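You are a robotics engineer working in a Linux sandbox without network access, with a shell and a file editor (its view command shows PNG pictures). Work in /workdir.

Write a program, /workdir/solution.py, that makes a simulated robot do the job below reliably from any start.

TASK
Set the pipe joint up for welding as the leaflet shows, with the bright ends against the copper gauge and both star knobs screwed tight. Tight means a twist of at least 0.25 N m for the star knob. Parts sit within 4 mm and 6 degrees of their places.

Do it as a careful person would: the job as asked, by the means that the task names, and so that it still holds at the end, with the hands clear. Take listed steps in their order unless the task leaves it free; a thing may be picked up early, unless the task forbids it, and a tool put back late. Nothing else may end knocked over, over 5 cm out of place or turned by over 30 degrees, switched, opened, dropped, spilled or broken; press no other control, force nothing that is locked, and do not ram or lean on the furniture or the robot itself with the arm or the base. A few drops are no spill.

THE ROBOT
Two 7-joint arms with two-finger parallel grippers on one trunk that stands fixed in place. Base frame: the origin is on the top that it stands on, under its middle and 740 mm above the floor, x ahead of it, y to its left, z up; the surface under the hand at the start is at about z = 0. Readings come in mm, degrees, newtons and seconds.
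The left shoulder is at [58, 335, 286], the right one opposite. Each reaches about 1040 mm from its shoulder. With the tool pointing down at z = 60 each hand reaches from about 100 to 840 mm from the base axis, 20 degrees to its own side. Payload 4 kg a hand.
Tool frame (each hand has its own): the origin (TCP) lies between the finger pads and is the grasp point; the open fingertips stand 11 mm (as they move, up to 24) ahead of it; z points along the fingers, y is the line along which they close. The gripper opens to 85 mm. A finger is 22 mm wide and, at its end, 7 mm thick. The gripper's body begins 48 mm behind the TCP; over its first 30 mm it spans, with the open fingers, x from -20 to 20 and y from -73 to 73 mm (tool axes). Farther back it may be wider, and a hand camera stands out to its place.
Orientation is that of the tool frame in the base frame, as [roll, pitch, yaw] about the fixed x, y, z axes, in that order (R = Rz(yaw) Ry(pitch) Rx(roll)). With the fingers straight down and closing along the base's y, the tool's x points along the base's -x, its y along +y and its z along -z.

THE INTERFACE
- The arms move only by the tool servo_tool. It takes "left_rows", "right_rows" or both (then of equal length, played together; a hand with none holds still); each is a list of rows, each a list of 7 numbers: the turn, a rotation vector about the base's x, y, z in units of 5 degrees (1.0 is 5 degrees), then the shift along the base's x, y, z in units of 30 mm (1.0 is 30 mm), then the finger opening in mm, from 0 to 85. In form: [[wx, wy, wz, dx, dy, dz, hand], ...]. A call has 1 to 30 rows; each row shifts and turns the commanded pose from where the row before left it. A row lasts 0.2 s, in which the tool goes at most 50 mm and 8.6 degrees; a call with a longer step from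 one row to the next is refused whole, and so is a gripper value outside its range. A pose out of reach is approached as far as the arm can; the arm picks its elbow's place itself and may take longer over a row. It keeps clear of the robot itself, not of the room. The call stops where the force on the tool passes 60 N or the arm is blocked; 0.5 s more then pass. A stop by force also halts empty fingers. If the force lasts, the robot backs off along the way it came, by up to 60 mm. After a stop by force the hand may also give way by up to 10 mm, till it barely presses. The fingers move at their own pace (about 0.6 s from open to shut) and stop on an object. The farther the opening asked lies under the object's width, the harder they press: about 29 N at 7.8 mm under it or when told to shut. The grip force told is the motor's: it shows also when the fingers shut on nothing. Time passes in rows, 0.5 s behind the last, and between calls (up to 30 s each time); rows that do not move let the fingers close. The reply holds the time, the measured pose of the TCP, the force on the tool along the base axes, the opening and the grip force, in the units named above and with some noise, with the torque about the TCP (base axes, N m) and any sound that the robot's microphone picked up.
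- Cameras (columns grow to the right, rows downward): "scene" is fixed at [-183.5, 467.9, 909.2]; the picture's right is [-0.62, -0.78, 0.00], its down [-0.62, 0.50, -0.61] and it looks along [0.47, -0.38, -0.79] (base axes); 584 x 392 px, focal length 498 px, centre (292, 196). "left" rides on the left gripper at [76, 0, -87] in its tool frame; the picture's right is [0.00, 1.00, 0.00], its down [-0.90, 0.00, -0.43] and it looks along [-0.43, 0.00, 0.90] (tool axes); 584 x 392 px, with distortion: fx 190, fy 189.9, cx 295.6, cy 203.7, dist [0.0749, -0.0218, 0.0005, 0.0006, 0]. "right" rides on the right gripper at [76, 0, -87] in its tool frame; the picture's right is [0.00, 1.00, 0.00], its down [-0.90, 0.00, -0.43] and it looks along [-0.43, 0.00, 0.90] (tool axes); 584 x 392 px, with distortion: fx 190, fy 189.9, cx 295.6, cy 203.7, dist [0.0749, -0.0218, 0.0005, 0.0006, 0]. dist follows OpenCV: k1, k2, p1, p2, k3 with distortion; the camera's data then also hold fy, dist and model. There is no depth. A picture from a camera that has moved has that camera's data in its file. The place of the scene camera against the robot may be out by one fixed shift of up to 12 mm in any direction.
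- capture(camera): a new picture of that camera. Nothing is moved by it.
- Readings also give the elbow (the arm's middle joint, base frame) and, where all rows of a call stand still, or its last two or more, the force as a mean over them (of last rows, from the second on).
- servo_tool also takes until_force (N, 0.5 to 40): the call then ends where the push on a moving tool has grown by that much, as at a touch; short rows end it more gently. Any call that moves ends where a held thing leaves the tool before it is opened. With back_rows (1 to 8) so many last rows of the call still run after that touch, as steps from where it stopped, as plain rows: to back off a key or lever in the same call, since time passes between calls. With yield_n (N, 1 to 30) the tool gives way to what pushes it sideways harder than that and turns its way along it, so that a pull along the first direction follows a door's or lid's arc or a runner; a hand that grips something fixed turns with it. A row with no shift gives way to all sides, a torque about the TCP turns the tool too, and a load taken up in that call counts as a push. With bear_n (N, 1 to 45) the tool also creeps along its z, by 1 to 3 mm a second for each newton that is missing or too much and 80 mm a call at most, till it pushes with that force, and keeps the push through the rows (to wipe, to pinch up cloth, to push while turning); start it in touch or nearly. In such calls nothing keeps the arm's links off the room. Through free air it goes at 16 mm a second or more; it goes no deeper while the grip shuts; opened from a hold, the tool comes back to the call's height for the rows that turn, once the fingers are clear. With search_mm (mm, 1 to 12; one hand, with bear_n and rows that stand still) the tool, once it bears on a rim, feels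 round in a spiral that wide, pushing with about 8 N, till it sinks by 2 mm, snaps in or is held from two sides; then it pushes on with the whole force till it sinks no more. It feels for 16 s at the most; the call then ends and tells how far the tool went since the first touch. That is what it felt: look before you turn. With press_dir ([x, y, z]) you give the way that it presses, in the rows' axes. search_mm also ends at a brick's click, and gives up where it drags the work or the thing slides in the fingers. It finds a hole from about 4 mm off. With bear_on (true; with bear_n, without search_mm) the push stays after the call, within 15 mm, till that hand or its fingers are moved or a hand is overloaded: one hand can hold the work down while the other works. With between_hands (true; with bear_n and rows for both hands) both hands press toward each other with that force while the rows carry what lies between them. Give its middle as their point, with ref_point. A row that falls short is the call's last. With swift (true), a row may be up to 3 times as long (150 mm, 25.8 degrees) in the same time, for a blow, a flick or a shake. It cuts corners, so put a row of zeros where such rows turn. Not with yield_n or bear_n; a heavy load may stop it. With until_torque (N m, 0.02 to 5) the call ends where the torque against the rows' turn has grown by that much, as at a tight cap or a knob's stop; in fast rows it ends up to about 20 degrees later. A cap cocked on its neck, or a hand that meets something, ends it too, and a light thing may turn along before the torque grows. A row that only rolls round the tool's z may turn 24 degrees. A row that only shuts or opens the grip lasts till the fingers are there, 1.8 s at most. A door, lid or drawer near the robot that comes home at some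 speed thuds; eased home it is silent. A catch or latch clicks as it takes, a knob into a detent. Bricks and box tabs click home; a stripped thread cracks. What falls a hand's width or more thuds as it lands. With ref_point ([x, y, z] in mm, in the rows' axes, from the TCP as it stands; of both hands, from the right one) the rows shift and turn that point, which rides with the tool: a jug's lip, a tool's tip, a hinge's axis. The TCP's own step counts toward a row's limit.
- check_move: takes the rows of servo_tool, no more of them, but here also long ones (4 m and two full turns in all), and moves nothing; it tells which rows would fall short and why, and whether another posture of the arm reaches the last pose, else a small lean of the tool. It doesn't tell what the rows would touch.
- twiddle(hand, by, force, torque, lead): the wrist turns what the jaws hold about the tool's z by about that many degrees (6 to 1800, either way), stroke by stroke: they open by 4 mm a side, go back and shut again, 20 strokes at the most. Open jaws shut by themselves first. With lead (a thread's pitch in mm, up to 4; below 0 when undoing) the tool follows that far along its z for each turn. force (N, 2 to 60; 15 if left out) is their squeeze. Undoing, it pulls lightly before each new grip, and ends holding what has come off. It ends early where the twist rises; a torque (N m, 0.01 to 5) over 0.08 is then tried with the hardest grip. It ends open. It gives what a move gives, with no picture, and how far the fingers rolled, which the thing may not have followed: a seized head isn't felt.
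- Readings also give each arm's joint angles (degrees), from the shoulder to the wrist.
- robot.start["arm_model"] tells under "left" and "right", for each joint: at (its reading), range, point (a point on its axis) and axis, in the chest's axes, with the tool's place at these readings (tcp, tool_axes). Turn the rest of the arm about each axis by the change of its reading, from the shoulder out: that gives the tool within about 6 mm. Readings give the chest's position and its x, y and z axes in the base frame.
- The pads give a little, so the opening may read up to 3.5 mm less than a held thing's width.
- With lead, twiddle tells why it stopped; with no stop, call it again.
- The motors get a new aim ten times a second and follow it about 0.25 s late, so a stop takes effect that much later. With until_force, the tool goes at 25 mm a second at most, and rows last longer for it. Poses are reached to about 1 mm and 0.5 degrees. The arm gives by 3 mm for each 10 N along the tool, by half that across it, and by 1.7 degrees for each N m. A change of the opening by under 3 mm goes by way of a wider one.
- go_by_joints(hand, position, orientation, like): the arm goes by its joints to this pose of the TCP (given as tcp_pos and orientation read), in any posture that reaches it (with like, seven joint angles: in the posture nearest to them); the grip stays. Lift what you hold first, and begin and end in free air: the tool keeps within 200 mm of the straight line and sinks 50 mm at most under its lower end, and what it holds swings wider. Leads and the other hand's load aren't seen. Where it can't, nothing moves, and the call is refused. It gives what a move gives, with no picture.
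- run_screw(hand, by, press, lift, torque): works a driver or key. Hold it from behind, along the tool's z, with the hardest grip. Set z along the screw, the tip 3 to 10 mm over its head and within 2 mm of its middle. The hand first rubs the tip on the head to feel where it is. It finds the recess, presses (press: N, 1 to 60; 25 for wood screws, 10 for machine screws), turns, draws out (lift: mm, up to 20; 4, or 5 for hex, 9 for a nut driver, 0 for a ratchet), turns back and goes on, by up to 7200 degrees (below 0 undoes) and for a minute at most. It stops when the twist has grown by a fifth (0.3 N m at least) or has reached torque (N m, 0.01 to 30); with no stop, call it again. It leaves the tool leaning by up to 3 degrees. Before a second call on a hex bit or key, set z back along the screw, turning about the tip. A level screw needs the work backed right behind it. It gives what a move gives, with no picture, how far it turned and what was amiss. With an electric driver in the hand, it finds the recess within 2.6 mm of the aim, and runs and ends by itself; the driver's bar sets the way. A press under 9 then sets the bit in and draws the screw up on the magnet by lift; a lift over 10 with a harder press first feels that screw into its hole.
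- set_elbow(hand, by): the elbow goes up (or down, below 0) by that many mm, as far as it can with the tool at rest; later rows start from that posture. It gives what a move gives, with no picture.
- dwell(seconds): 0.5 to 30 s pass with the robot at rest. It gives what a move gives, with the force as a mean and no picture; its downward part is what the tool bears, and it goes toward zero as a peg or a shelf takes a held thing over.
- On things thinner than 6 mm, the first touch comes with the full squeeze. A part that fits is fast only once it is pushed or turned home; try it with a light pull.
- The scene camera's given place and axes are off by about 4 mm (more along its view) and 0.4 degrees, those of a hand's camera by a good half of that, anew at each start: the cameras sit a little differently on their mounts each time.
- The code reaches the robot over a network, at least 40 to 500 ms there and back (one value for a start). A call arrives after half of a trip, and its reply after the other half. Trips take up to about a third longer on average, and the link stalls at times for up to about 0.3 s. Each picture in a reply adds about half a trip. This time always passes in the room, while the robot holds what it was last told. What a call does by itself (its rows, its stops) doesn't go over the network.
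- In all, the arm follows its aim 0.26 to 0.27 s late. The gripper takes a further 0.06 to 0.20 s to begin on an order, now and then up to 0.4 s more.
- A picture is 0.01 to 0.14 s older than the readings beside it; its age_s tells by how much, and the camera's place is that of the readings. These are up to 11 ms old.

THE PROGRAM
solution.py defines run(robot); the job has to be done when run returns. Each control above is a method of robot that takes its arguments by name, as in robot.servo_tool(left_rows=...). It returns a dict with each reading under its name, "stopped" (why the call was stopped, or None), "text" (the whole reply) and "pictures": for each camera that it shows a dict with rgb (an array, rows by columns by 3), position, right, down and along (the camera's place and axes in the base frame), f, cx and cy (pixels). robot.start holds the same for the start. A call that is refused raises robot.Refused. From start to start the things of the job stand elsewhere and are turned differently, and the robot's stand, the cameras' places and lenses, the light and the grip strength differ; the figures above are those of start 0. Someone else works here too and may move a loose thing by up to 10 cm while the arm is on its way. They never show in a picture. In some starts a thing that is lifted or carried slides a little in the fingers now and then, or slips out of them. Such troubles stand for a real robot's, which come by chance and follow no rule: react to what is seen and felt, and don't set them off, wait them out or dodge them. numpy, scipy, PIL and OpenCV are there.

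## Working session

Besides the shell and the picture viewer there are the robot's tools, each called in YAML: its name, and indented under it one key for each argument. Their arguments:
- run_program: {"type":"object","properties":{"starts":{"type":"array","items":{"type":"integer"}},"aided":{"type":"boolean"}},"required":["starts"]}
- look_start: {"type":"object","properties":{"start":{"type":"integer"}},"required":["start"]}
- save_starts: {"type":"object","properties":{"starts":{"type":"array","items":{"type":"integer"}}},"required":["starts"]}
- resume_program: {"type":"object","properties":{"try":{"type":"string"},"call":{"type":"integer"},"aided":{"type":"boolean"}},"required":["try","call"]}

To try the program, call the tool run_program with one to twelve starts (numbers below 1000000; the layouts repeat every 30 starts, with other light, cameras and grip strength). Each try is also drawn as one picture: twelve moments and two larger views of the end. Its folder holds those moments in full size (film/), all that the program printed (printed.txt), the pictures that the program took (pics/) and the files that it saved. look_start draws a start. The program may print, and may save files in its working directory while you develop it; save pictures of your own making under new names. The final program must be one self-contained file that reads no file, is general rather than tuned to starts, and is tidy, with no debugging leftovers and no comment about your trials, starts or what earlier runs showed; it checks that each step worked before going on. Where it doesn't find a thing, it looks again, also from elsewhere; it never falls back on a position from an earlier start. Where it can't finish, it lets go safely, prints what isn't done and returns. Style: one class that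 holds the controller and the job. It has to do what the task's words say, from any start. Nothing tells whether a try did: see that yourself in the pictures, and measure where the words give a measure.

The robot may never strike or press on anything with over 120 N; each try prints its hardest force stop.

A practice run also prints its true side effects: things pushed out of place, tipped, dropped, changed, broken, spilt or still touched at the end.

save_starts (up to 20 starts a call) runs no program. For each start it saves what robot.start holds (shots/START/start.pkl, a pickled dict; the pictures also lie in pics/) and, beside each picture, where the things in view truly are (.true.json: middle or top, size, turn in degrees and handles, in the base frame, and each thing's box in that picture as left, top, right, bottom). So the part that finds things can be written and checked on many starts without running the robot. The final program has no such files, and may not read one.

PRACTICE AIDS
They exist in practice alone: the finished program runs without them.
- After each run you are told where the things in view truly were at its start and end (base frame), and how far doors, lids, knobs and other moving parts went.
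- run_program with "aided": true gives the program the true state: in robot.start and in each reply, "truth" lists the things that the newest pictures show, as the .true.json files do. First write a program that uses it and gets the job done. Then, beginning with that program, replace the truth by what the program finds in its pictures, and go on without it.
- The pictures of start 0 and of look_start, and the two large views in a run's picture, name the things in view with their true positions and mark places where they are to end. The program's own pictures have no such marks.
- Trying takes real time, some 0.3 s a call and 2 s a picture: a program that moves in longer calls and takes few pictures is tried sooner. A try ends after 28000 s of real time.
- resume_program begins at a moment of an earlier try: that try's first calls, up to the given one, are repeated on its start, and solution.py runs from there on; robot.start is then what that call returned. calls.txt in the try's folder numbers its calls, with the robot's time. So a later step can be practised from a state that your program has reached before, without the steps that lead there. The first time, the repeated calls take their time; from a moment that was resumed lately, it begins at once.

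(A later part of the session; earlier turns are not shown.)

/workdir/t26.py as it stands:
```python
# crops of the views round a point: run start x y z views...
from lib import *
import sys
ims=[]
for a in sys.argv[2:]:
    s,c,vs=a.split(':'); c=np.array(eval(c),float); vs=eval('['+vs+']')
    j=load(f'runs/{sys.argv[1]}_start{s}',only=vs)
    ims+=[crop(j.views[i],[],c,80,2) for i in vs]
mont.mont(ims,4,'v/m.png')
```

run_program:
  starts: [60,61,62,63,64,65,66,67,68]

```text
start 60: the program ran to its end; ended at 1074 s after 486 calls; force stops 0; side effects: none; picture: runs/028_start60/film.png
truly, at the start (base frame, mm): gold vee block middle [191.0, 185.0, 23.0], turned 65.0 degrees; red stop pin middle [290.0, 481.0, 12.0], turned 156.0 degrees; steel pipe end middle [356.0, 302.0, 30.0], turned 1.0 degrees; blue clamp strap middle [436.0, 304.0, 25.0], turned 1.0 degrees; gold vee block middle [272.0, -200.0, 34.0], turned -89.0 degrees; red stop pin middle [416.0, -332.0, 40.0], turned -95.0 degrees; steel pipe end middle [356.0, -204.0, 30.0], turned -179.0 degrees; blue clamp strap middle [437.0, -203.0, 25.0], turned 1.0 degrees; copper gap gauge middle [434.0, 414.0, 57.0], turned -89.0 degrees; star knob middle [378.0, 463.0, 15.0], turned 154.0 degrees; star knob middle [226.0, -365.0, 12.0], turned -98.0 degrees; leaflet middle [622.0, 18.0, 133.0], turned -90.0 degrees; fixture plate middle [365.0, 50.0, 60.0], turned -90.0 degrees; fixture parts board middle [366.0, 342.0, 14.0], turned -89.0 degrees; fixture parts board middle [368.0, -244.0, 14.0], turned -89.0 degrees; red tape gun middle [509.0, -450.0, 29.0], turned 0.0 degrees
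truly, at the end (base frame, mm): gold vee block middle [351.0, 1.0, 37.0], turned 90.0 degrees; red stop pin middle [350.0, -75.0, 45.0], turned 180.0 degrees; steel pipe end middle [356.0, 302.0, 30.0], turned 1.0 degrees; blue clamp strap middle [436.0, 304.0, 25.0], turned 1.0 degrees; gold vee block middle [350.0, 101.0, 37.0], turned -89.0 degrees; red stop pin middle [350.0, 175.0, 45.0], turned -46.0 degrees; steel pipe end middle [356.0, -204.0, 30.0], turned -179.0 degrees; blue clamp strap middle [437.0, -203.0, 25.0], turned 1.0 degrees; copper gap gauge middle [562.0, 355.0, 15.0], turned -83.0 degrees; star knob middle [378.0, 463.0, 15.0], turned 154.0 degrees; star knob middle [226.0, -365.0, 12.0], turned -98.0 degrees; leaflet middle [622.0, 18.0, 133.0], turned -90.0 degrees; fixture parts board middle [368.0, -244.0, 14.0], turned -89.0 degrees; fixture plate middle [365.0, 50.0, 60.0], turned -90.0 degrees; red tape gun middle [509.0, -450.0, 29.0], turned 0.0 degrees; fixture parts board middle [366.0, 342.0, 14.0], turned -89.0 degrees
setback: injected drop
setback: injected drop
setback: the gauge is not where it was expected
setback: no gauge was found
setback: no gauge was found
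setback: the gauge is not where it was expected
setback: 
not done: place a gauge
not done: place a pipe
not done: place a pipe
not done: place a clamp strap
not done: place a clamp strap
not done: place a star knob
not done: place a star knob

start 61: the program ran to its end; ended at 2148 s after 847 calls; force stops 0; side effects: none; picture: runs/028_start61/film.png
truly, at the start (base frame, mm): gold vee block middle [407.0, 416.0, 23.0], turned -83.0 degrees; steel pipe end middle [309.0, 210.0, 30.0], turned 0.0 degrees; blue clamp strap middle [390.0, 210.0, 25.0], turned 0.0 degrees; gold vee block middle [136.0, -248.0, 23.0], turned 162.0 degrees; red stop pin middle [396.0, -426.0, 40.0], turned -55.0 degrees; steel pipe end middle [304.0, -296.0, 30.0], turned 177.0 degrees; blue clamp strap middle [385.0, -300.0, 25.0], turned -3.0 degrees; copper gap gauge middle [390.0, 320.0, 57.0], turned -90.0 degrees; star knob middle [290.0, 386.0, 11.0], turned -128.0 degrees; star knob middle [451.0, -357.0, 20.0], turned 111.0 degrees; leaflet middle [575.0, -50.0, 133.0], turned -90.0 degrees; fixture parts board middle [320.0, 250.0, 14.0], turned -90.0 degrees; fixture plate middle [315.0, -50.0, 60.0], turned -90.0 degrees; fixture parts board middle [313.0, -336.0, 14.0], turned -93.0 degrees
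truly, at the end (base frame, mm): gold vee block middle [300.0, -100.0, 37.0], turned 90.0 degrees; red stop pin middle [300.0, -175.0, 45.0], turned 135.0 degrees; steel pipe end middle [299.0, 7.0, 70.0], turned 0.0 degrees; blue clamp strap middle [345.0, -48.0, 62.0], turned 21.0 degrees; gold vee block middle [299.0, 0.0, 37.0], turned 90.0 degrees; red stop pin middle [300.0, 75.0, 45.0], turned -3.0 degrees; steel pipe end middle [300.0, -106.0, 69.0], turned -180.0 degrees; blue clamp strap middle [342.0, 0.0, 99.0], turned -90.0 degrees; copper gap gauge middle [300.0, -50.0, 78.0], turned -90.0 degrees; star knob middle [290.0, 386.0, 11.0], turned -128.0 degrees; star knob middle [451.0, -357.0, 20.0], turned 111.0 degrees
setback: injected drop
setback: injected drop
setback: injected drop
setback: no hand can take the clamp strap
setback: injected drop
setback: no hand can take the clamp strap
setback: no hand can take the clamp strap
setback: no hand can take the clamp strap
setback: no hand can take the clamp strap
setback: no hand can take the clamp strap
setback: no hand can take the clamp strap
setback: no hand can take the clamp strap
setback: no hand can take the clamp strap
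setback: no hand can take the clamp strap
setback: the clamp strap is not where it was expected
setback: no clamp strap was found
setback: no clamp strap was found
setback: no hand can take the clamp strap
setback: no hand can take the clamp strap
setback: no hand can take the clamp strap
setback: no hand can take the clamp strap
setback: no hand can take the clamp strap
setback: no hand can take the clamp strap
setback: no hand can take the clamp strap
not done: place a clamp strap
not done: place a star knob
not done: place a star knob

start 62: the program ran to its end; ended at 1152 s after 579 calls; force stops 0; side effects: none; picture: runs/028_start62/film.png
truly, at the start (base frame, mm): gold vee block middle [183.0, 399.0, 23.0], turned -161.0 degrees; red stop pin middle [371.0, 515.0, 31.0], turned -67.0 degrees; steel pipe end middle [359.0, 310.0, 30.0], turned 0.0 degrees; blue clamp strap middle [440.0, 310.0, 25.0], turned 0.0 degrees; gold vee block middle [275.0, -205.0, 34.0], turned -90.0 degrees; red stop pin middle [192.0, -231.0, 31.0], turned -154.0 degrees; steel pipe end middle [359.0, -210.0, 30.0], turned 180.0 degrees; blue clamp strap middle [440.0, -210.0, 25.0], turned 0.0 degrees; copper gap gauge middle [440.0, 420.0, 57.0], turned -90.0 degrees; star knob middle [302.0, 477.0, 12.0], turned 63.0 degrees; star knob middle [273.0, -390.0, 11.0], turned 175.0 degrees; fixture plate middle [365.0, 50.0, 60.0], turned -90.0 degrees; leaflet middle [624.0, 91.0, 133.0], turned -90.0 degrees; fixture parts board middle [370.0, -250.0, 14.0], turned -90.0 degrees; fixture parts board middle [370.0, 350.0, 14.0], turned -90.0 degrees
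truly, at the end (base frame, mm): gold vee block middle [350.0, 0.0, 37.0], turned 90.0 degrees; red stop pin middle [350.0, 176.0, 45.0], turned 89.0 degrees; steel pipe end middle [350.0, 106.0, 70.0], turned 0.0 degrees; blue clamp strap middle [392.0, 99.0, 97.0], turned -90.0 degrees; gold vee block middle [350.0, 101.0, 37.0], turned 90.0 degrees; red stop pin middle [351.0, -75.0, 45.0], turned 98.0 degrees; steel pipe end middle [350.0, -7.0, 70.0], turned -180.0 degrees; blue clamp strap middle [392.0, 1.0, 97.0], turned -90.0 degrees; copper gap gauge middle [350.0, 49.0, 78.0], turned -90.0 degrees; star knob middle [395.0, 100.0, 122.0], turned -136.0 degrees; star knob middle [395.0, 0.0, 122.0], turned 133.0 degrees
truly, parts that move: brown carton left wall turns from 90 (shut) to 0 (open) degrees: 2 at the start, 2 to 2 on the way, 2 at the end; brown carton left bottom flap turns from 90 (shut) to 0 (open) degrees: 0 at the start, 0 to 0 on the way, 0 at the end; brown carton front bottom flap turns from 90 (shut) to 0 (open) degrees: 0 at the start, 0 to 0 on the way, 0 at the end; brown carton left top flap turns from 90 (shut) to 0 (open) degrees: 0 at the start, 0 to 0 on the way, 0 at the end; brown carton back bottom flap turns from 90 (shut) to 0 (open) degrees: 0 at the start, 0 to 0 on the way, 0 at the end; brown carton back wall turns from 90 (shut) to 0 (open) degrees: 178 at the start, 178 to 178 on the way, 178 at the end; brown carton back top flap turns from 90 (shut) to 0 (open) degrees: 0 at the start, 0 to 0 on the way, 0 at the end
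setback: injected drop
setback: injected drop

start 63: the program ran to its end; ended at 1152 s after 609 calls; force stops 0; side effects: none; picture: runs/028_start63/film.png
truly, at the start (base frame, mm): gold vee block middle [199.0, 7.0, 23.0], turned 47.0 degrees; red stop pin middle [195.0, 174.0, 12.0], turned 92.0 degrees; steel pipe end middle [359.0, 210.0, 30.0], turned 0.0 degrees; blue clamp strap middle [440.0, 210.0, 25.0], turned 0.0 degrees; gold vee block middle [184.0, -312.0, 23.0], turned -57.0 degrees; red stop pin middle [530.0, -322.0, 31.0], turned -4.0 degrees; steel pipe end middle [359.0, -310.0, 30.0], turned 180.0 degrees; blue clamp strap middle [440.0, -310.0, 25.0], turned 0.0 degrees; copper gap gauge middle [440.0, 320.0, 57.0], turned -90.0 degrees; star knob middle [331.0, 322.0, 20.0], turned 63.0 degrees; star knob middle [505.0, -386.0, 20.0], turned 50.0 degrees; fixture parts board middle [370.0, 250.0, 14.0], turned -90.0 degrees; fixture plate middle [365.0, -50.0, 60.0], turned -90.0 degrees; leaflet middle [625.0, -50.0, 133.0], turned -90.0 degrees; fixture parts board middle [370.0, -350.0, 14.0], turned -90.0 degrees
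truly, at the end (base frame, mm): gold vee block middle [350.0, -100.0, 37.0], turned 90.0 degrees; red stop pin middle [349.0, -175.0, 45.0], turned 114.0 degrees; steel pipe end middle [350.0, 6.0, 70.0], turned 0.0 degrees; blue clamp strap middle [391.0, -101.0, 97.0], turned -90.0 degrees; gold vee block middle [350.0, 0.0, 37.0], turned -90.0 degrees; steel pipe end middle [350.0, -108.0, 70.0], turned 180.0 degrees; blue clamp strap middle [391.0, 1.0, 97.0], turned -90.0 degrees; copper gap gauge middle [350.0, -51.0, 78.0], turned -90.0 degrees; star knob middle [395.0, 0.0, 122.0], turned 108.0 degrees; star knob middle [395.0, -100.0, 122.0], turned 42.0 degrees
setback: the vee block is no longer where it was
setback: injected drop
setback: injected drop

start 64: the program ran to its end; ended at 1175 s after 620 calls; force stops 0; side effects: none; picture: runs/028_start64/film.png
truly, at the start (base frame, mm): gold vee block middle [396.0, 412.0, 23.0], turned -134.0 degrees; red stop pin middle [196.0, 293.0, 31.0], turned 36.0 degrees; steel pipe end middle [359.0, 210.0, 30.0], turned 0.0 degrees; blue clamp strap middle [440.0, 210.0, 25.0], turned 0.0 degrees; gold vee block middle [535.0, -338.0, 23.0], turned 88.0 degrees; red stop pin middle [317.0, -481.0, 31.0], turned 14.0 degrees; steel pipe end middle [359.0, -310.0, 30.0], turned -180.0 degrees; blue clamp strap middle [440.0, -310.0, 25.0], turned 0.0 degrees; copper gap gauge middle [440.0, 320.0, 57.0], turned -90.0 degrees; star knob middle [208.0, 406.0, 11.0], turned -179.0 degrees; star knob middle [202.0, -374.0, 11.0], turned -61.0 degrees; leaflet middle [626.0, -23.0, 133.0], turned -89.0 degrees; fixture plate middle [365.0, -50.0, 60.0], turned -90.0 degrees;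 fixture parts board middle [370.0, 250.0, 14.0], turned -90.0 degrees; fixture parts board middle [370.0, -350.0, 14.0], turned -90.0 degrees; red tape gun middle [509.0, -549.0, 29.0], turned 0.0 degrees
truly, at the end (base frame, mm): gold vee block middle [351.0, -100.0, 37.0], turned 90.0 degrees; red stop pin middle [351.0, -176.0, 45.0], turned -100.0 degrees; steel pipe end middle [351.0, -106.0, 70.0], turned 180.0 degrees; blue clamp strap middle [392.0, -1.0, 97.0], turned -90.0 degrees; gold vee block middle [351.0, 1.0, 37.0], turned 90.0 degrees; red stop pin middle [350.0, 75.0, 45.0], turned 88.0 degrees; steel pipe end middle [351.0, 7.0, 69.0], turned 0.0 degrees; blue clamp strap middle [391.0, -100.0, 97.0], turned -91.0 degrees; copper gap gauge middle [350.0, -49.0, 78.0], turned -90.0 degrees; star knob middle [395.0, 0.0, 122.0], turned -27.0 degrees; star knob middle [395.0, -100.0, 122.0], turned -155.0 degrees
setback: the vee block is no longer where it was
setback: injected drop
setback: injected drop
setback: the gauge is no longer where it was
setback: injected drop
setback: injected drop
setback: injected drop

start 65: the program ran to its end; ended at 960 s after 497 calls; force stops 0; side effects: none; picture: runs/028_start65/film.png
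truly, at the start (base frame, mm): gold vee block middle [538.0, 229.0, 23.0], turned -124.0 degrees; red stop pin middle [261.0, 354.0, 31.0], turned -100.0 degrees; steel pipe end middle [359.0, 160.0, 30.0], turned 0.0 degrees; blue clamp strap middle [440.0, 160.0, 25.0], turned 0.0 degrees; gold vee block middle [180.0, -316.0, 23.0], turned 66.0 degrees; red stop pin middle [194.0, -451.0, 31.0], turned -151.0 degrees; steel pipe end middle [359.0, -360.0, 30.0], turned 180.0 degrees; blue clamp strap middle [440.0, -360.0, 25.0], turned 0.0 degrees; copper gap gauge middle [440.0, 270.0, 57.0], turned -90.0 degrees; star knob middle [485.0, 352.0, 11.0], turned 82.0 degrees; star knob middle [208.0, -582.0, 11.0], turned -56.0 degrees; fixture parts board middle [370.0, -400.0, 14.0], turned -90.0 degrees; fixture plate middle [365.0, -100.0, 60.0], turned -90.0 degrees; leaflet middle [629.0, -113.0, 133.0], turned -90.0 degrees; fixture parts board middle [370.0, 200.0, 14.0], turned -90.0 degrees
truly, at the end (base frame, mm): gold vee block middle [350.0, -151.0, 37.0], turned 90.0 degrees; red stop pin middle [350.0, -226.0, 45.0], turned 75.0 degrees; steel pipe end middle [350.0, -156.0, 69.0], turned 0.0 degrees; blue clamp strap middle [390.0, -50.0, 97.0], turned -90.0 degrees; gold vee block middle [350.0, -51.0, 37.0], turned 90.0 degrees; red stop pin middle [351.0, 26.0, 45.0], turned 53.0 degrees; steel pipe end middle [350.0, -42.0, 69.0], turned 0.0 degrees; blue clamp strap middle [391.0, -150.0, 97.0], turned -90.0 degrees; copper gap gauge middle [350.0, -99.0, 78.0], turned -90.0 degrees; star knob middle [395.0, -50.0, 122.0], turned 133.0 degrees; star knob middle [395.0, -150.0, 122.0], turned 97.0 degrees
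setback: the left arm was stopped on its way: stopped (left hand): the held thing left the tool; the commanded pose is now the measured one

start 66: the program ran to its end; ended at 962 s after 490 calls; force stops 0; side effects: none; picture: runs/028_start66/film.png
truly, at the start (base frame, mm): gold vee block middle [414.0, 502.0, 23.0], turned 54.0 degrees; red stop pin middle [278.0, 443.0, 41.0], turned -149.0 degrees; steel pipe end middle [356.0, 305.0, 30.0], turned 5.0 degrees; blue clamp strap middle [437.0, 312.0, 25.0], turned 5.0 degrees; gold vee block middle [167.0, -234.0, 23.0], turned 154.0 degrees; red stop pin middle [362.0, -306.0, 40.0], turned 2.0 degrees; steel pipe end middle [342.0, -210.0, 30.0], turned 178.0 degrees; blue clamp strap middle [423.0, -214.0, 25.0], turned -2.0 degrees; copper gap gauge middle [427.0, 421.0, 57.0], turned -85.0 degrees; star knob middle [348.0, 414.0, 20.0], turned -85.0 degrees; star knob middle [471.0, -301.0, 20.0], turned -57.0 degrees; leaflet middle [632.0, 45.0, 133.0], turned -90.0 degrees; fixture plate middle [365.0, 50.0, 60.0], turned -90.0 degrees; fixture parts board middle [352.0, -251.0, 14.0], turned -92.0 degrees; fixture parts board middle [363.0, 346.0, 14.0], turned -85.0 degrees; red tape gun middle [509.0, -449.0, 29.0], turned 0.0 degrees
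truly, at the end (base frame, mm): gold vee block middle [350.0, 100.0, 37.0], turned -91.0 degrees; red stop pin middle [350.0, -75.0, 45.0], turned 73.0 degrees; steel pipe end middle [350.0, 109.0, 69.0], turned -1.0 degrees; blue clamp strap middle [391.0, 99.0, 97.0], turned -90.0 degrees; gold vee block middle [349.0, 1.0, 37.0], turned -90.0 degrees; red stop pin middle [350.0, 176.0, 45.0], turned 51.0 degrees; steel pipe end middle [349.0, -6.0, 70.0], turned 0.0 degrees; blue clamp strap middle [392.0, 0.0, 97.0], turned -90.0 degrees; copper gap gauge middle [350.0, 52.0, 78.0], turned -90.0 degrees; star knob middle [395.0, 100.0, 122.0], turned -152.0 degrees; star knob middle [395.0, 0.0, 122.0], turned 61.0 degrees
setback: injected drop

start 67: the program ran to its end; ended at 1821 s after 875 calls; force stops 0; side effects: none; picture: runs/028_start67/film.png
truly, at the start (base frame, mm): gold vee block middle [179.0, 292.0, 23.0], turned -98.0 degrees; red stop pin middle [423.0, 414.0, 31.0], turned -162.0 degrees; steel pipe end middle [359.0, 210.0, 30.0], turned 0.0 degrees; blue clamp strap middle [440.0, 210.0, 25.0], turned 0.0 degrees; gold vee block middle [178.0, -349.0, 23.0], turned -51.0 degrees; red stop pin middle [202.0, -459.0, 31.0], turned -26.0 degrees; steel pipe end middle [359.0, -310.0, 30.0], turned -180.0 degrees; blue clamp strap middle [440.0, -310.0, 25.0], turned 0.0 degrees; copper gap gauge middle [440.0, 320.0, 57.0], turned -90.0 degrees; star knob middle [332.0, 375.0, 12.0], turned 67.0 degrees; star knob middle [444.0, -431.0, 20.0], turned 83.0 degrees; leaflet middle [632.0, 4.0, 133.0], turned -90.0 degrees; fixture plate middle [365.0, -50.0, 60.0], turned -90.0 degrees; fixture parts board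 middle [370.0, -350.0, 14.0], turned -90.0 degrees; fixture parts board middle [370.0, 250.0, 14.0], turned -90.0 degrees; red tape gun middle [509.0, -549.0, 29.0], turned 0.0 degrees
truly, at the end (base frame, mm): gold vee block middle [351.0, -100.0, 37.0], turned -90.0 degrees; red stop pin middle [350.0, 76.0, 45.0], turned 130.0 degrees; steel pipe end middle [351.0, -106.0, 70.0], turned -180.0 degrees; blue clamp strap middle [391.0, 0.0, 97.0], turned -90.0 degrees; gold vee block middle [350.0, 0.0, 37.0], turned 91.0 degrees; red stop pin middle [349.0, -176.0, 45.0], turned -74.0 degrees; steel pipe end middle [350.0, 8.0, 70.0], turned 1.0 degrees; blue clamp strap middle [392.0, -100.0, 97.0], turned -90.0 degrees; copper gap gauge middle [350.0, -49.0, 78.0], turned -90.0 degrees; star knob middle [395.0, 0.0, 122.0], turned 56.0 degrees; star knob middle [395.0, -100.0, 122.0], turned -35.0 degrees
setback: injected drop
setback: the left arm was stopped on its way: stopped (left hand): the held thing left the tool; the commanded pose is now the measured one
setback: the left arm was stopped on its way: stopped (left hand): the held thing left the tool; the commanded pose is now the measured one
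setback: the stop pin does not go into its place
setback: injected drop
setback: the right arm was stopped on its way: stopped (right hand): the held thing left the tool; the commanded pose is now the measured one
setback: the left arm was stopped on its way: stopped (left hand): the held thing left the tool; the commanded pose is now the measured one
setback: injected drop

start 68: the program ran to its end; ended at 1130 s after 522 calls; force stops 0; side effects: none; picture: runs/028_start68/film.png
truly, at the start (base frame, mm): gold vee block middle [394.0, 402.0, 23.0], turned 165.0 degrees; red stop pin middle [515.0, 276.0, 31.0], turned -28.0 degrees; steel pipe end middle [350.0, 195.0, 30.0], turned -4.0 degrees; blue clamp strap middle [431.0, 190.0, 25.0], turned -4.0 degrees; gold vee block middle [192.0, -154.0, 23.0], turned -47.0 degrees; red stop pin middle [227.0, -363.0, 40.0], turned 144.0 degrees; steel pipe end middle [351.0, -310.0, 30.0], turned -180.0 degrees; blue clamp strap middle [432.0, -309.0, 25.0], turned 0.0 degrees; copper gap gauge middle [438.0, 300.0, 57.0], turned -94.0 degrees; star knob middle [250.0, 367.0, 12.0], turned 29.0 degrees; star knob middle [467.0, -426.0, 20.0], turned -62.0 degrees; leaflet middle [625.0, -50.0, 133.0], turned -90.0 degrees; fixture plate middle [365.0, -50.0, 60.0], turned -90.0 degrees; fixture parts board middle [364.0, 235.0, 14.0], turned -94.0 degrees; fixture parts board middle [362.0, -350.0, 14.0], turned -90.0 degrees
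truly, at the end (base frame, mm): gold vee block middle [350.0, 0.0, 37.0], turned 90.0 degrees; red stop pin middle [351.0, 75.0, 45.0], turned -20.0 degrees; steel pipe end middle [350.0, 195.0, 30.0], turned -4.0 degrees; blue clamp strap middle [431.0, 190.0, 25.0], turned -4.0 degrees; gold vee block middle [350.0, -99.0, 37.0], turned -91.0 degrees; red stop pin middle [95.0, 123.0, 12.0], turned -62.0 degrees; steel pipe end middle [351.0, -310.0, 30.0], turned -180.0 degrees; blue clamp strap middle [432.0, -309.0, 25.0], turned 0.0 degrees; copper gap gauge middle [438.0, 300.0, 57.0], turned -94.0 degrees; star knob middle [250.0, 367.0, 12.0], turned 29.0 degrees; star knob middle [467.0, -426.0, 20.0], turned -62.0 degrees
 the fingers did not get round the stop pin: stopped in row 8 (left hand): the force on the tool changed by as much as was asked; the commanded pose now lies on the row's line, as far along as the tool got
setback: the fingers did not get round the stop pin: stopped in row 7 (right hand): the force on the tool changed by as much as was asked; the commanded pose now lies on the row's line, as far along as the tool got
setback: the fingers did not get round the stop pin: stopped in row 8 (left hand): the force on the tool changed by as much as was asked; the commanded pose now lies on the row's line, as far along as the tool got
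setback: the fingers did not get round the stop pin: stopped in row 8 (left hand): the force on the tool changed by as much as was asked; the commanded pose now lies on the row's line, as far along as the tool got
setback: the fingers did not get round the stop pin: stopped in row 8 (left hand): the force on the tool changed by as much as was asked; the commanded pose now lies on the row's line, as far along as the tool got
setback: the fingers did not get round the stop pin: stopped in row 7 (left hand): the force on the tool changed by as much as was asked; the commanded pose now lies on the row's line, as far along as the tool got
setback: the fingers did not get round the stop pin: stopped in row 7 (right hand): the force on the tool changed by as much as was asked; the commanded pose now lies on the row's line, as far along as the tool got
setback: the fingers did not get round the stop pin: stopped in row 7 (left hand): the force on the tool changed by as much as was asked; the commanded pose now lies on the row's line, as far along as the tool got
setback: the fingers did not get round the stop pin: stopped in row 6 (left hand): the force on the tool changed by as much as was asked; the commanded pose now lies on the row's line, as far along as the tool got
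setback: the fingers did not get round the stop pin: stopped in row 7 (right hand): the force on the tool changed by as much as was asked; the commanded pose now lies on the row's line, as far along as the tool got
setback: the right hand was stopped as it rose: stopped in row 1 (right hand): the held thing left the tool; the commanded pose is now the measured one
not done: place a stop pin
not done: place a gauge
not done: place a pipe
not done: place a pipe
not done: place a clamp strap
not done: place a clamp strap
not done: place a star knob
not done: place a star knob
```

```bash
cd /workdir; cp /tmp/solution_025.py solution.py; for r in runs/028_*; do echo $r $(grep -c INJECT $r/log.txt) $(grep INJECT $r/log.txt | awk '{print $5}') '|' $(grep -c " push " $r/log.txt) pushes $(tail -1 $r/log.txt); done
```

```text
runs/028_start60 2 vee gauge | 1 pushes [1074 v136 c486] end; cpu 119
runs/028_start61 4 vee stop clamp clamp | 8 pushes [2147 v203 c847] end; cpu 578
runs/028_start62 2 vee vee | 0 pushes [1152 v121 c579] end; cpu 130
runs/028_start63 2 vee stop | 0 pushes [1152 v119 c609] end; cpu 125
runs/028_start64 5 stop gauge pipe pipe clamp | 0 pushes [1175 v130 c620] end; cpu 129
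runs/028_start65 0 | 0 pushes [960 v105 c497] end; cpu 119
runs/028_start66 1 clamp | 0 pushes [962 v103 c490] end; cpu 107
runs/028_start67 3 vee stop star | 0 pushes [1820 v170 c875] end; cpu 162
runs/028_start68 1 stop | 0 pushes [1130 v99 c522] end; cpu 186
```

```bash
cd /workdir && python3 crop.py 025_start48 350 100 70 3 110 && cp v/a.png v/b1.png && python3 crop.py 028_start65 350 -100 70 3 110 && cp v/a.png v/b2.png && python3 crop.py 028_start66 350 50 70 3 110 && python3 -c "
import cv2,numpy as np
cv2.imwrite('v/a.png',np.vstack([cv2.imread(f'v/{n}.png') for n in ('b1','b2','a')]))"; W=170 ./lg 028 68 "INJECT" 0 26; echo; W=170 ./lg 028 60 "INJECT gauge" 0 24
```

```text
[367 v44 c177] INJECT stop pin [-115.6 -314.6 114.9] [235.3 -365. 144.9]
[370 v44 c179] TROUBLE injected drop
[376 v46 c184] locate stop pin False [230.8 -364.8 21. ] [(([228.3, -414.1, 19.6]), 0.86), (([226.4, -369.2, 15.8]), 0.03)]
[389 v47 c189] locate stop pin False [228.3 -414.1 19.6] [(([228.3, -414.6, 20.9]), 0.89)]
[389 v47 c189] plan stop pin left 2 [28.6 0.2 1.9 1.7 1.7] 24 42 [-0. -0.3 -1. ] [-0. -0.3 -1. ] 81
[405 v48 c196] last look [1. 0.2] 0.85
[412 v48 c200] TROUBLE the fingers did not get round the stop pin: stopped in row 9 (left hand): the force on the tool changed by as much as was asked
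[426 v50 c207] locate stop pin False [228.3 -414.6 20.9] [(([227. , -413.6, 20.1]), 0.72)]
[426 v50 c207] plan stop pin right 2 [29.8 1.3 1.1 4.8 1.7] 24 42 [-0.3 0. -1. ] [-0.1 0.2 -1. ] 84
[441 v51 c213] last look [1. 1.2] 0.87
[446 v51 c216] TROUBLE the fingers did not get round the stop pin: stopped in row 7 (right hand): the force on the tool changed by as much as was asked
[452 v53 c220] locate stop pin False [227. -413.6 20.1] [(([228.2, -413.8, 20.1]), 0.92)]
[452 v53 c220] plan stop pin left 2 [30.8 0.9 1.9 1.7 1.7] 24 42 [-0. -0.3 -1. ] [-0. -0.3 -1. ] 104
[474 v54 c229] last look [0.5 0.2] 0.85
[479 v54 c232] TROUBLE the fingers did not get round the stop pin: stopped in row 8 (left hand): the force on the tool changed by as much as was asked
[497 v56 c239] locate stop pin False [228.2 -413.8 20.1] [(([228.1, -413.9, 21.9]), 0.81)]
[497 v56 c239] plan stop pin right 2 [31.8 0.7 0.6 4.8 1.7] 62 80 [-0.5 0. -0.9] [-0.1 0.2 -1. ] 281
[509 v57 c244] last look [1.8 0.9] 0.53
[513 v57 c246] gripped 62.0 36.2 [1.4 0.2 -0.2] [-0.9, -0.1, -0.3]
[518 v57 c249] STOP go_by_joints stopped (right hand): the held thing left the tool
[518 v57 c249] TROUBLE the right arm was stopped on its way: stopped (right hand): the held thing left the tool
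[525 v58 c253] posture off right [-62.6 -0.7 0. 133.5 -15.2 56.3 -48. ] [-42.8 -1.4 19.8 134.1 -14.5 56.2 -48.4]
[525 v59 c254] locate stop pin False [230. -415.4 21. ] [(([228. , -410.8, 20.1]), 0.9)]
[538 v60 c259] locate stop pin False [228. -410.8 20.1] [(([227.7, -411.2, 21.8]), 0.89)]
[538 v60 c259] plan stop pin right 2 [29.6 0.9 0.2 4.4 1.7] 24 42 [-0.2 0.3 -0.9] [-0.3 -0. -1. ] 96
[560 v61 c268] last look [0.2 0.6] 0.88
[565 v61 c271] TROUBLE the fingers did not get round the stop pin: stopped in row 7 (right hand): the force on the tool changed by as much as was asked

[623 v64 c287] INJECT gauge [95.1 289.1 163. ] [443.8 340. 192.9]
[627 v64 c289] TROUBLE injected drop
[636 v66 c294] locate gauge False [443.7 338.8 9. ] [(([437.4, 347.2, 14.1]), 0.2)]
[636 v66 c294] locate gauge True [443.7 338.8 9. ] [(([437.4, 347.2, 14.1]), 0.2)]
[646 v67 c296] locate gauge False [443.7 338.8 9. ] [(([437.8, 352.8, 13.7]), 0.11)]
[646 v67 c296] locate gauge True [443.7 338.8 9. ] [(([437.8, 352.8, 13.7]), 0.11)]
[651 v68 c298] locate gauge False [443.7 338.8 9. ] [(([441. , 347.9, 3.3]), 0.07)]
[651 v68 c298] locate gauge True [443.7 338.8 9. ] [(([530.1, 351.7, 16.6]), 0.78), (([441. , 347.9, 3.3]), 0.07)]
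[657 v69 c300] locate gauge False [530.1 351.7 16.6] [(([529.6, 353.3, 16.2]), 0.58)]
[657 v69 c300] locate gauge True [530.1 351.7 16.6] [(([529.6, 353.3, 16.2]), 0.58), (([509.5, 340.1, 14.1]), 0.48)]
[657 v69 c300] plan gauge right 1 [14.8 2.5 0.7] 3 21 [0.8 0.1 -0.6] [0.5 0. -0.9] 6
[657 v69 c300] push gauge left [466. 345.3 42.7] [0. -0. -1.] [29.8 3.7 0. ] 12
[670 v70 c307] last look [1.9 0.2] 0.51
[678 v70 c311] pushed [37.3 3.9 0.8] [-0.5, -1.0, -0.3] None
[690 v72 c319] locate gauge False [559.3 357.1 16.2] [(([559.5, 361.7, 16.8]), 0.31)]
[690 v72 c319] locate gauge True [559.3 357.1 16.2] [(([559.5, 361.7, 16.8]), 0.31)]
[701 v73 c323] locate gauge False [559.3 357.1 16.2] [(([560.6, 358.8, 11. ]), 0.44)]
[701 v73 c323] locate gauge True [559.3 357.1 16.2] [(([560.6, 358.8, 11. ]), 0.44)]
[705 v74 c325] locate gauge False [559.3 357.1 16.2] [(([556.2, 364. , 14.1]), 0.37)]
[705 v74 c325] locate gauge True [559.3 357.1 16.2] [(([556.2, 364. , 14.1]), 0.37)]
[712 v75 c327] locate gauge False [559.3 357.1 16.2] [(([560.7, 358.2, 12.8]), 0.52)]
[712 v75 c327] locate gauge True [559.3 357.1 16.2] [(([560.7, 358.2, 12.8]), 0.52)]
[717 v76 c330] locate gauge False [559.3 357.1 16.2] [(([560.7, 356.9, 9.4]), 0.53)]
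[717 v76 c330] locate gauge True [559.3 357.1 16.2] [(([560.7, 356.9, 9.4]), 0.53)]
[717 v76 c330] TROUBLE the gauge is not where it was expected
```

View /workdir/v/a.png

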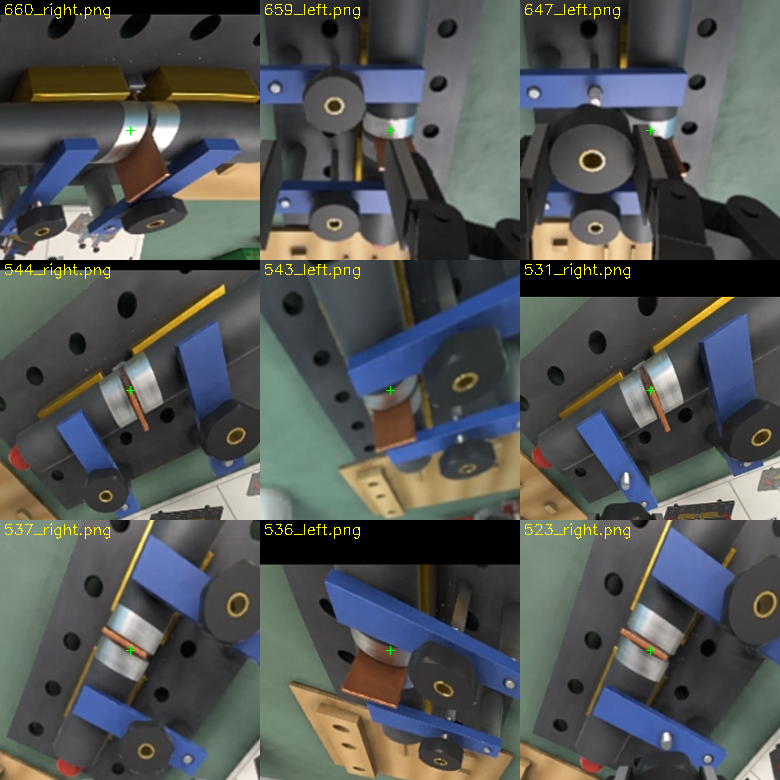

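```bash
cd /workdir && W=150 ./lg 028 68 "TROUBLE|push|plan stop" 0 0 | grep -v "^--" | tail -32 | cut -c1-120; python3 t26.py 028 "68:(228,-414,20):46,47,50,57" "60:(530,352,15):68,69" "60:(560,356,15):71,72,73,74,75" "61:(345,-48,62):200"
```

```text
[412 v48 c200] TROUBLE the fingers did not get round the stop pin: stopped in row 9 (left hand): the force on the tool c
[426 v50 c207] plan stop pin right 2 [29.8 1.3 1.1 4.8 1.7] 24 42 [-0.3 0. -1. ] [-0.1 0.2 -1. ] 84
[446 v51 c216] TROUBLE the fingers did not get round the stop pin: stopped in row 7 (right hand): the force on the tool 
[452 v53 c220] plan stop pin left 2 [30.8 0.9 1.9 1.7 1.7] 24 42 [-0. -0.3 -1. ] [-0. -0.3 -1. ] 104
[479 v54 c232] TROUBLE the fingers did not get round the stop pin: stopped in row 8 (left hand): the force on the tool c
[497 v56 c239] plan stop pin right 2 [31.8 0.7 0.6 4.8 1.7] 62 80 [-0.5 0. -0.9] [-0.1 0.2 -1. ] 281
[518 v57 c249] TROUBLE the right arm was stopped on its way: stopped (right hand): the held thing left the tool
[538 v60 c259] plan stop pin right 2 [29.6 0.9 0.2 4.4 1.7] 24 42 [-0.2 0.3 -0.9] [-0.3 -0. -1. ] 96
[565 v61 c271] TROUBLE the fingers did not get round the stop pin: stopped in row 7 (right hand): the force on the tool 
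[572 v63 c276] plan stop pin left 2 [30.4 1.7 0.7 1.7 1.7] 24 42 [-0.1 -0.5 -0.9] [-0. -0.5 -0.9] 87
[600 v64 c288] TROUBLE the fingers did not get round the stop pin: stopped in row 8 (left hand): the force on the tool c
[618 v66 c295] plan stop pin right 2 [31.4 1.3 1.2 4.8 1.7] 24 42 [-0.3 0. -1. ] [-0.1 0.2 -1. ] 169
[635 v67 c303] TROUBLE the fingers did not get round the stop pin: stopped in row 7 (right hand): the force on the tool 
[660 v69 c313] plan stop pin left 2 [32. 2.4 1.7 1.7 1.7] 24 42 [-0.1 -0.7 -0.7] [-0. -0.7 -0.7] 158
[689 v70 c326] TROUBLE the fingers did not get round the stop pin: stopped in row 8 (left hand): the force on the tool c
[706 v72 c334] plan stop pin left 2 [32.6 4.2 1.9 1.7 1.7] 24 42 [-0. -0.3 -1. ] [-0. -0.3 -1. ] 142
[732 v73 c346] TROUBLE the fingers did not get round the stop pin: stopped in row 8 (left hand): the force on the tool c
[757 v75 c356] plan stop pin left 2 [32.2 1.9 3.9 1.7 1.7] 24 42 [0.2 -0.5 -0.8] [-0. -0.5 -0.9] 204
[782 v76 c367] TROUBLE the fingers did not get round the stop pin: stopped in row 8 (left hand): the force on the tool c
[798 v78 c374] plan stop pin left 2 [33.1 4.2 1.9 1.7 1.7] 24 42 [-0. -0.3 -1. ] [-0. -0.3 -1. ] 174
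[826 v79 c387] TROUBLE the fingers did not get round the stop pin: stopped in row 7 (left hand): the force on the tool c
[840 v81 c394] plan stop pin right 2 [33.8 5.3 1.1 4.8 1.7] 24 42 [-0.3 0. -1. ] [-0.1 0.2 -1. ] 256
[861 v82 c403] TROUBLE the fingers did not get round the stop pin: stopped in row 7 (right hand): the force on the tool 
[887 v84 c413] plan stop pin left 2 [32.6 2.4 0.7 1.7 1.7] 24 42 [-0.3 -0.5 -0.8] [-0. -0.5 -0.9] 221
[917 v85 c425] TROUBLE the fingers did not get round the stop pin: stopped in row 7 (left hand): the force on the tool c
[931 v87 c432] plan stop pin left 2 [33.6 2.5 1.7 1.7 1.7] 24 42 [-0.1 -0.7 -0.7] [-0. -0.7 -0.7] 182
[959 v88 c445] TROUBLE the fingers did not get round the stop pin: stopped in row 6 (left hand): the force on the tool c
[984 v90 c455] plan stop pin right 2 [33.6 4.9 0.2 4.4 1.7] 24 42 [-0.2 0.3 -0.9] [-0.3 -0. -1. ] 273
[1014 v91 c467] TROUBLE the fingers did not get round the stop pin: stopped in row 7 (right hand): the force on the tool
[1022 v93 c472] plan stop pin right 2 [34.8 1. 1.3 4.8 1.7] 62 80 [-0.3 0. -1. ] [-0.1 0.2 -1. ] 298
[1098 v98 c506] plan stop pin right 1 [17.2 4.8 1.7] 24 42 [-0.6 -0.4 -0.7] [-0.2 0.7 -0.7] 10
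[1118 v99 c518] TROUBLE the right hand was stopped as it rose: stopped in row 1 (right hand): the held thing left the to
```

View /workdir/v/m.png

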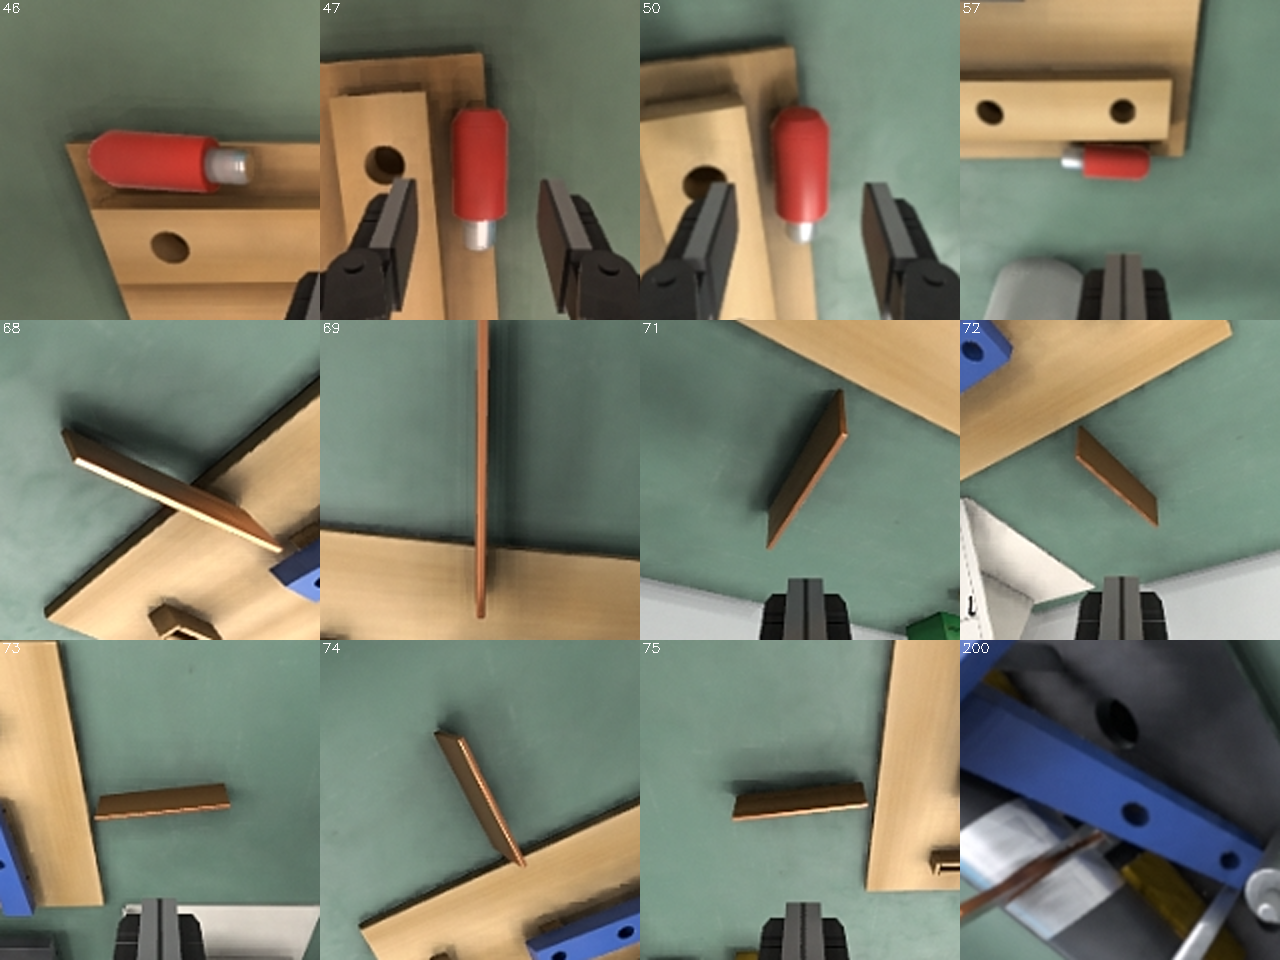

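```bash
cd /workdir && W=150 ./lg 028 61 "INJECT|push |pushed|TROUBLE|plan clamp|verify clamp" 0 0 | grep -v "^--" | awk -F'[][]' '$2+0>700' | head -40 | cut -c1-140; python3 t26.py 028 "61:(345,-48,62):146,148,150,152,154,156,199,201"; cat t36.py
```

```text
[739 v84 c383] plan clamp strap left 1 [10.5 0.4 0.7] 24 42 [0. -0. -1.] [-0. -0. -1.] 22
[768 v85 c396] INJECT clamp strap [36.3 49.7 204.4] [336.5 -0.8 234.4]
[771 v85 c398] TROUBLE injected drop
[786 v88 c406] plan clamp strap right 1 [12.9 0. 1.4] 24 42 [0. -0. -1.] [0.5 -0. -0.9] 48
[786 v88 c406] push clamp strap left [323.4 -66.8 112.6] [-0.1 0.2 -1. ] [28.1 10.4 0. ] 6
[820 v89 c417] pushed [36.3 11.6 -0.5] [0.0, -1.5, 0.3] None
[832 v91 c425] plan clamp strap right 1 [12.9 0. 1.4] 24 42 [-0. -0. -1.] [0.5 -0. -0.9] 58
[832 v91 c425] push clamp strap right [323.3 -66.4 112.6] [-0.1 0.2 -1. ] [28.3 10.1 0. ] 3
[874 v92 c437] pushed [38.3 12.4 -0.6] [-0.6, 0.1, 0.1] None
[890 v94 c445] plan clamp strap right 1 [16.5 4.1 0.9] 24 33 [-0.1 0.2 -1. ] [0.3 -0. -1. ] 62
[890 v94 c445] push clamp strap left [321.1 -98.1 113.2] [-0.1 -0.2 -1. ] [12.8 27.2 0. ] 3
[933 v95 c458] pushed [15.7 32.6 -0.1] [-0.1, -0.1, -0.4] None
[951 v97 c468] plan clamp strap right 1 [14.2 1.9 0.9] 24 33 [-0.1 0.2 -1. ] [0.3 -0. -1. ] 32
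[951 v97 c468] push clamp strap right [321.6 -98.4 112.9] [-0.1 -0.2 -1. ] [12.7 27.2 0. ] 3
[993 v98 c481] pushed [15.5 33.9 0.3] [-0.3, 0.1, -1.1] None
[1002 v100 c488] TROUBLE no hand can take the clamp strap
[1030 v102 c493] plan clamp strap right 1 [10.9 0.9 0.7] 24 42 [-0.3 0. -1. ] [-0. -0. -1.] 4
[1053 v103 c503] INJECT clamp strap [97.1 -200.4 79.7] [397. -251. 109.7]
[1056 v103 c505] TROUBLE injected drop
[1073 v106 c512] plan clamp strap right 1 [19.8 4.6 1.7] 24 33 [0.1 -0.5 -0.9] [-0. -0. -1.] 34
[1123 v111 c541] verify clamp strap [84. 78. 48.] [1.1 -0.8 2.2] 1.2
[1135 v113 c548] TROUBLE no hand can take the clamp strap
[1173 v115 c556] TROUBLE no hand can take the clamp strap
[1198 v117 c561] TROUBLE no hand can take the clamp strap
[1232 v119 c568] TROUBLE no hand can take the clamp strap
[1261 v121 c574] TROUBLE no hand can take the clamp strap
[1290 v123 c580] TROUBLE no hand can take the clamp strap
[1325 v125 c588] TROUBLE no hand can take the clamp strap
[1351 v127 c593] plan clamp strap right 1 [13.3 0.8 0.9] 24 42 [-0.1 0.2 -1. ] [0.3 -0. -1. ] 24
[1351 v127 c593] push clamp strap left [323.1 -76.4 111.4] [-0.3 -0.3 -0.9] [37. 33.6 0. ] 2
[1386 v128 c602] pushed [41.7 40.4 -0.2] [0.6, -0.7, -0.5] None
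[1426 v133 c619] TROUBLE no hand can take the clamp strap
[1455 v135 c626] TROUBLE no hand can take the clamp strap
[1484 v137 c632] plan clamp strap right 1 [13.2 0.8 0.9] 24 42 [-0.1 0.2 -1. ] [0.3 -0. -1. ] 22
[1484 v137 c632] push clamp strap right [323.3 -76.6 111.6] [-0.3 -0.3 -0.9] [22.1 20.2 0. ] 5
[1526 v138 c646] pushed [28. 25.8 -0. ] [0.3, -0.3, 0.7] None
[1541 v140 c655] push clamp strap left [319.1 -86. 116.3] [-0.1 0.1 -1. ] [54.3 51.7 0. ] 7
[1596 v141 c669] pushed [58. 55.9 0.1] [-0.2, 1.0, 0.5] None
[1646 v147 c684] TROUBLE the clamp strap is not where it was expected
[1749 v163 c724] TROUBLE no clamp strap was found
# replay plan + push for every plan mark of a kind after view n
from lib import *
import sys
for a in sys.argv[1:]:
    p,k,n0=a.split(':'); path='runs/'+p.replace('/','_start')
    R=read(path); j=load(path,only=())
    for m in [m for m in R['marks'] if m[0]=='plan' and k in m[1] and m[3]['view']>=int(n0)][:12]:
        kind=KIND[m[1]]; j.note=lambda *a:None
        restore(j,m[3]); j.held=dict.fromkeys(HANDS); part=[p for p in j.loose if np.allclose(p.pose,m[2])][0]; j.update_map(without=part); part.pose=levelled(kind,part.pose)
        c=apply(inv(j.plate),middle_of(kind,part.pose)); t=time.time()
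        if j.plan(part): print(p,m[3]['view'],c.round(),'plan'); continue
        j.note=lambda *a:a[0]=='push' and print('   ',*[str(x).replace('array','') for x in a],end=' ') or a[0]=='plan' and print('+',end='')
        j.travel=lambda *a:1/0
        print(p,m[3]['view'],c.round(),end=' ')
        try: j.push_clear(part)
        except Exception as e: print(repr(e)[:20],round(time.time()-t,1))
```

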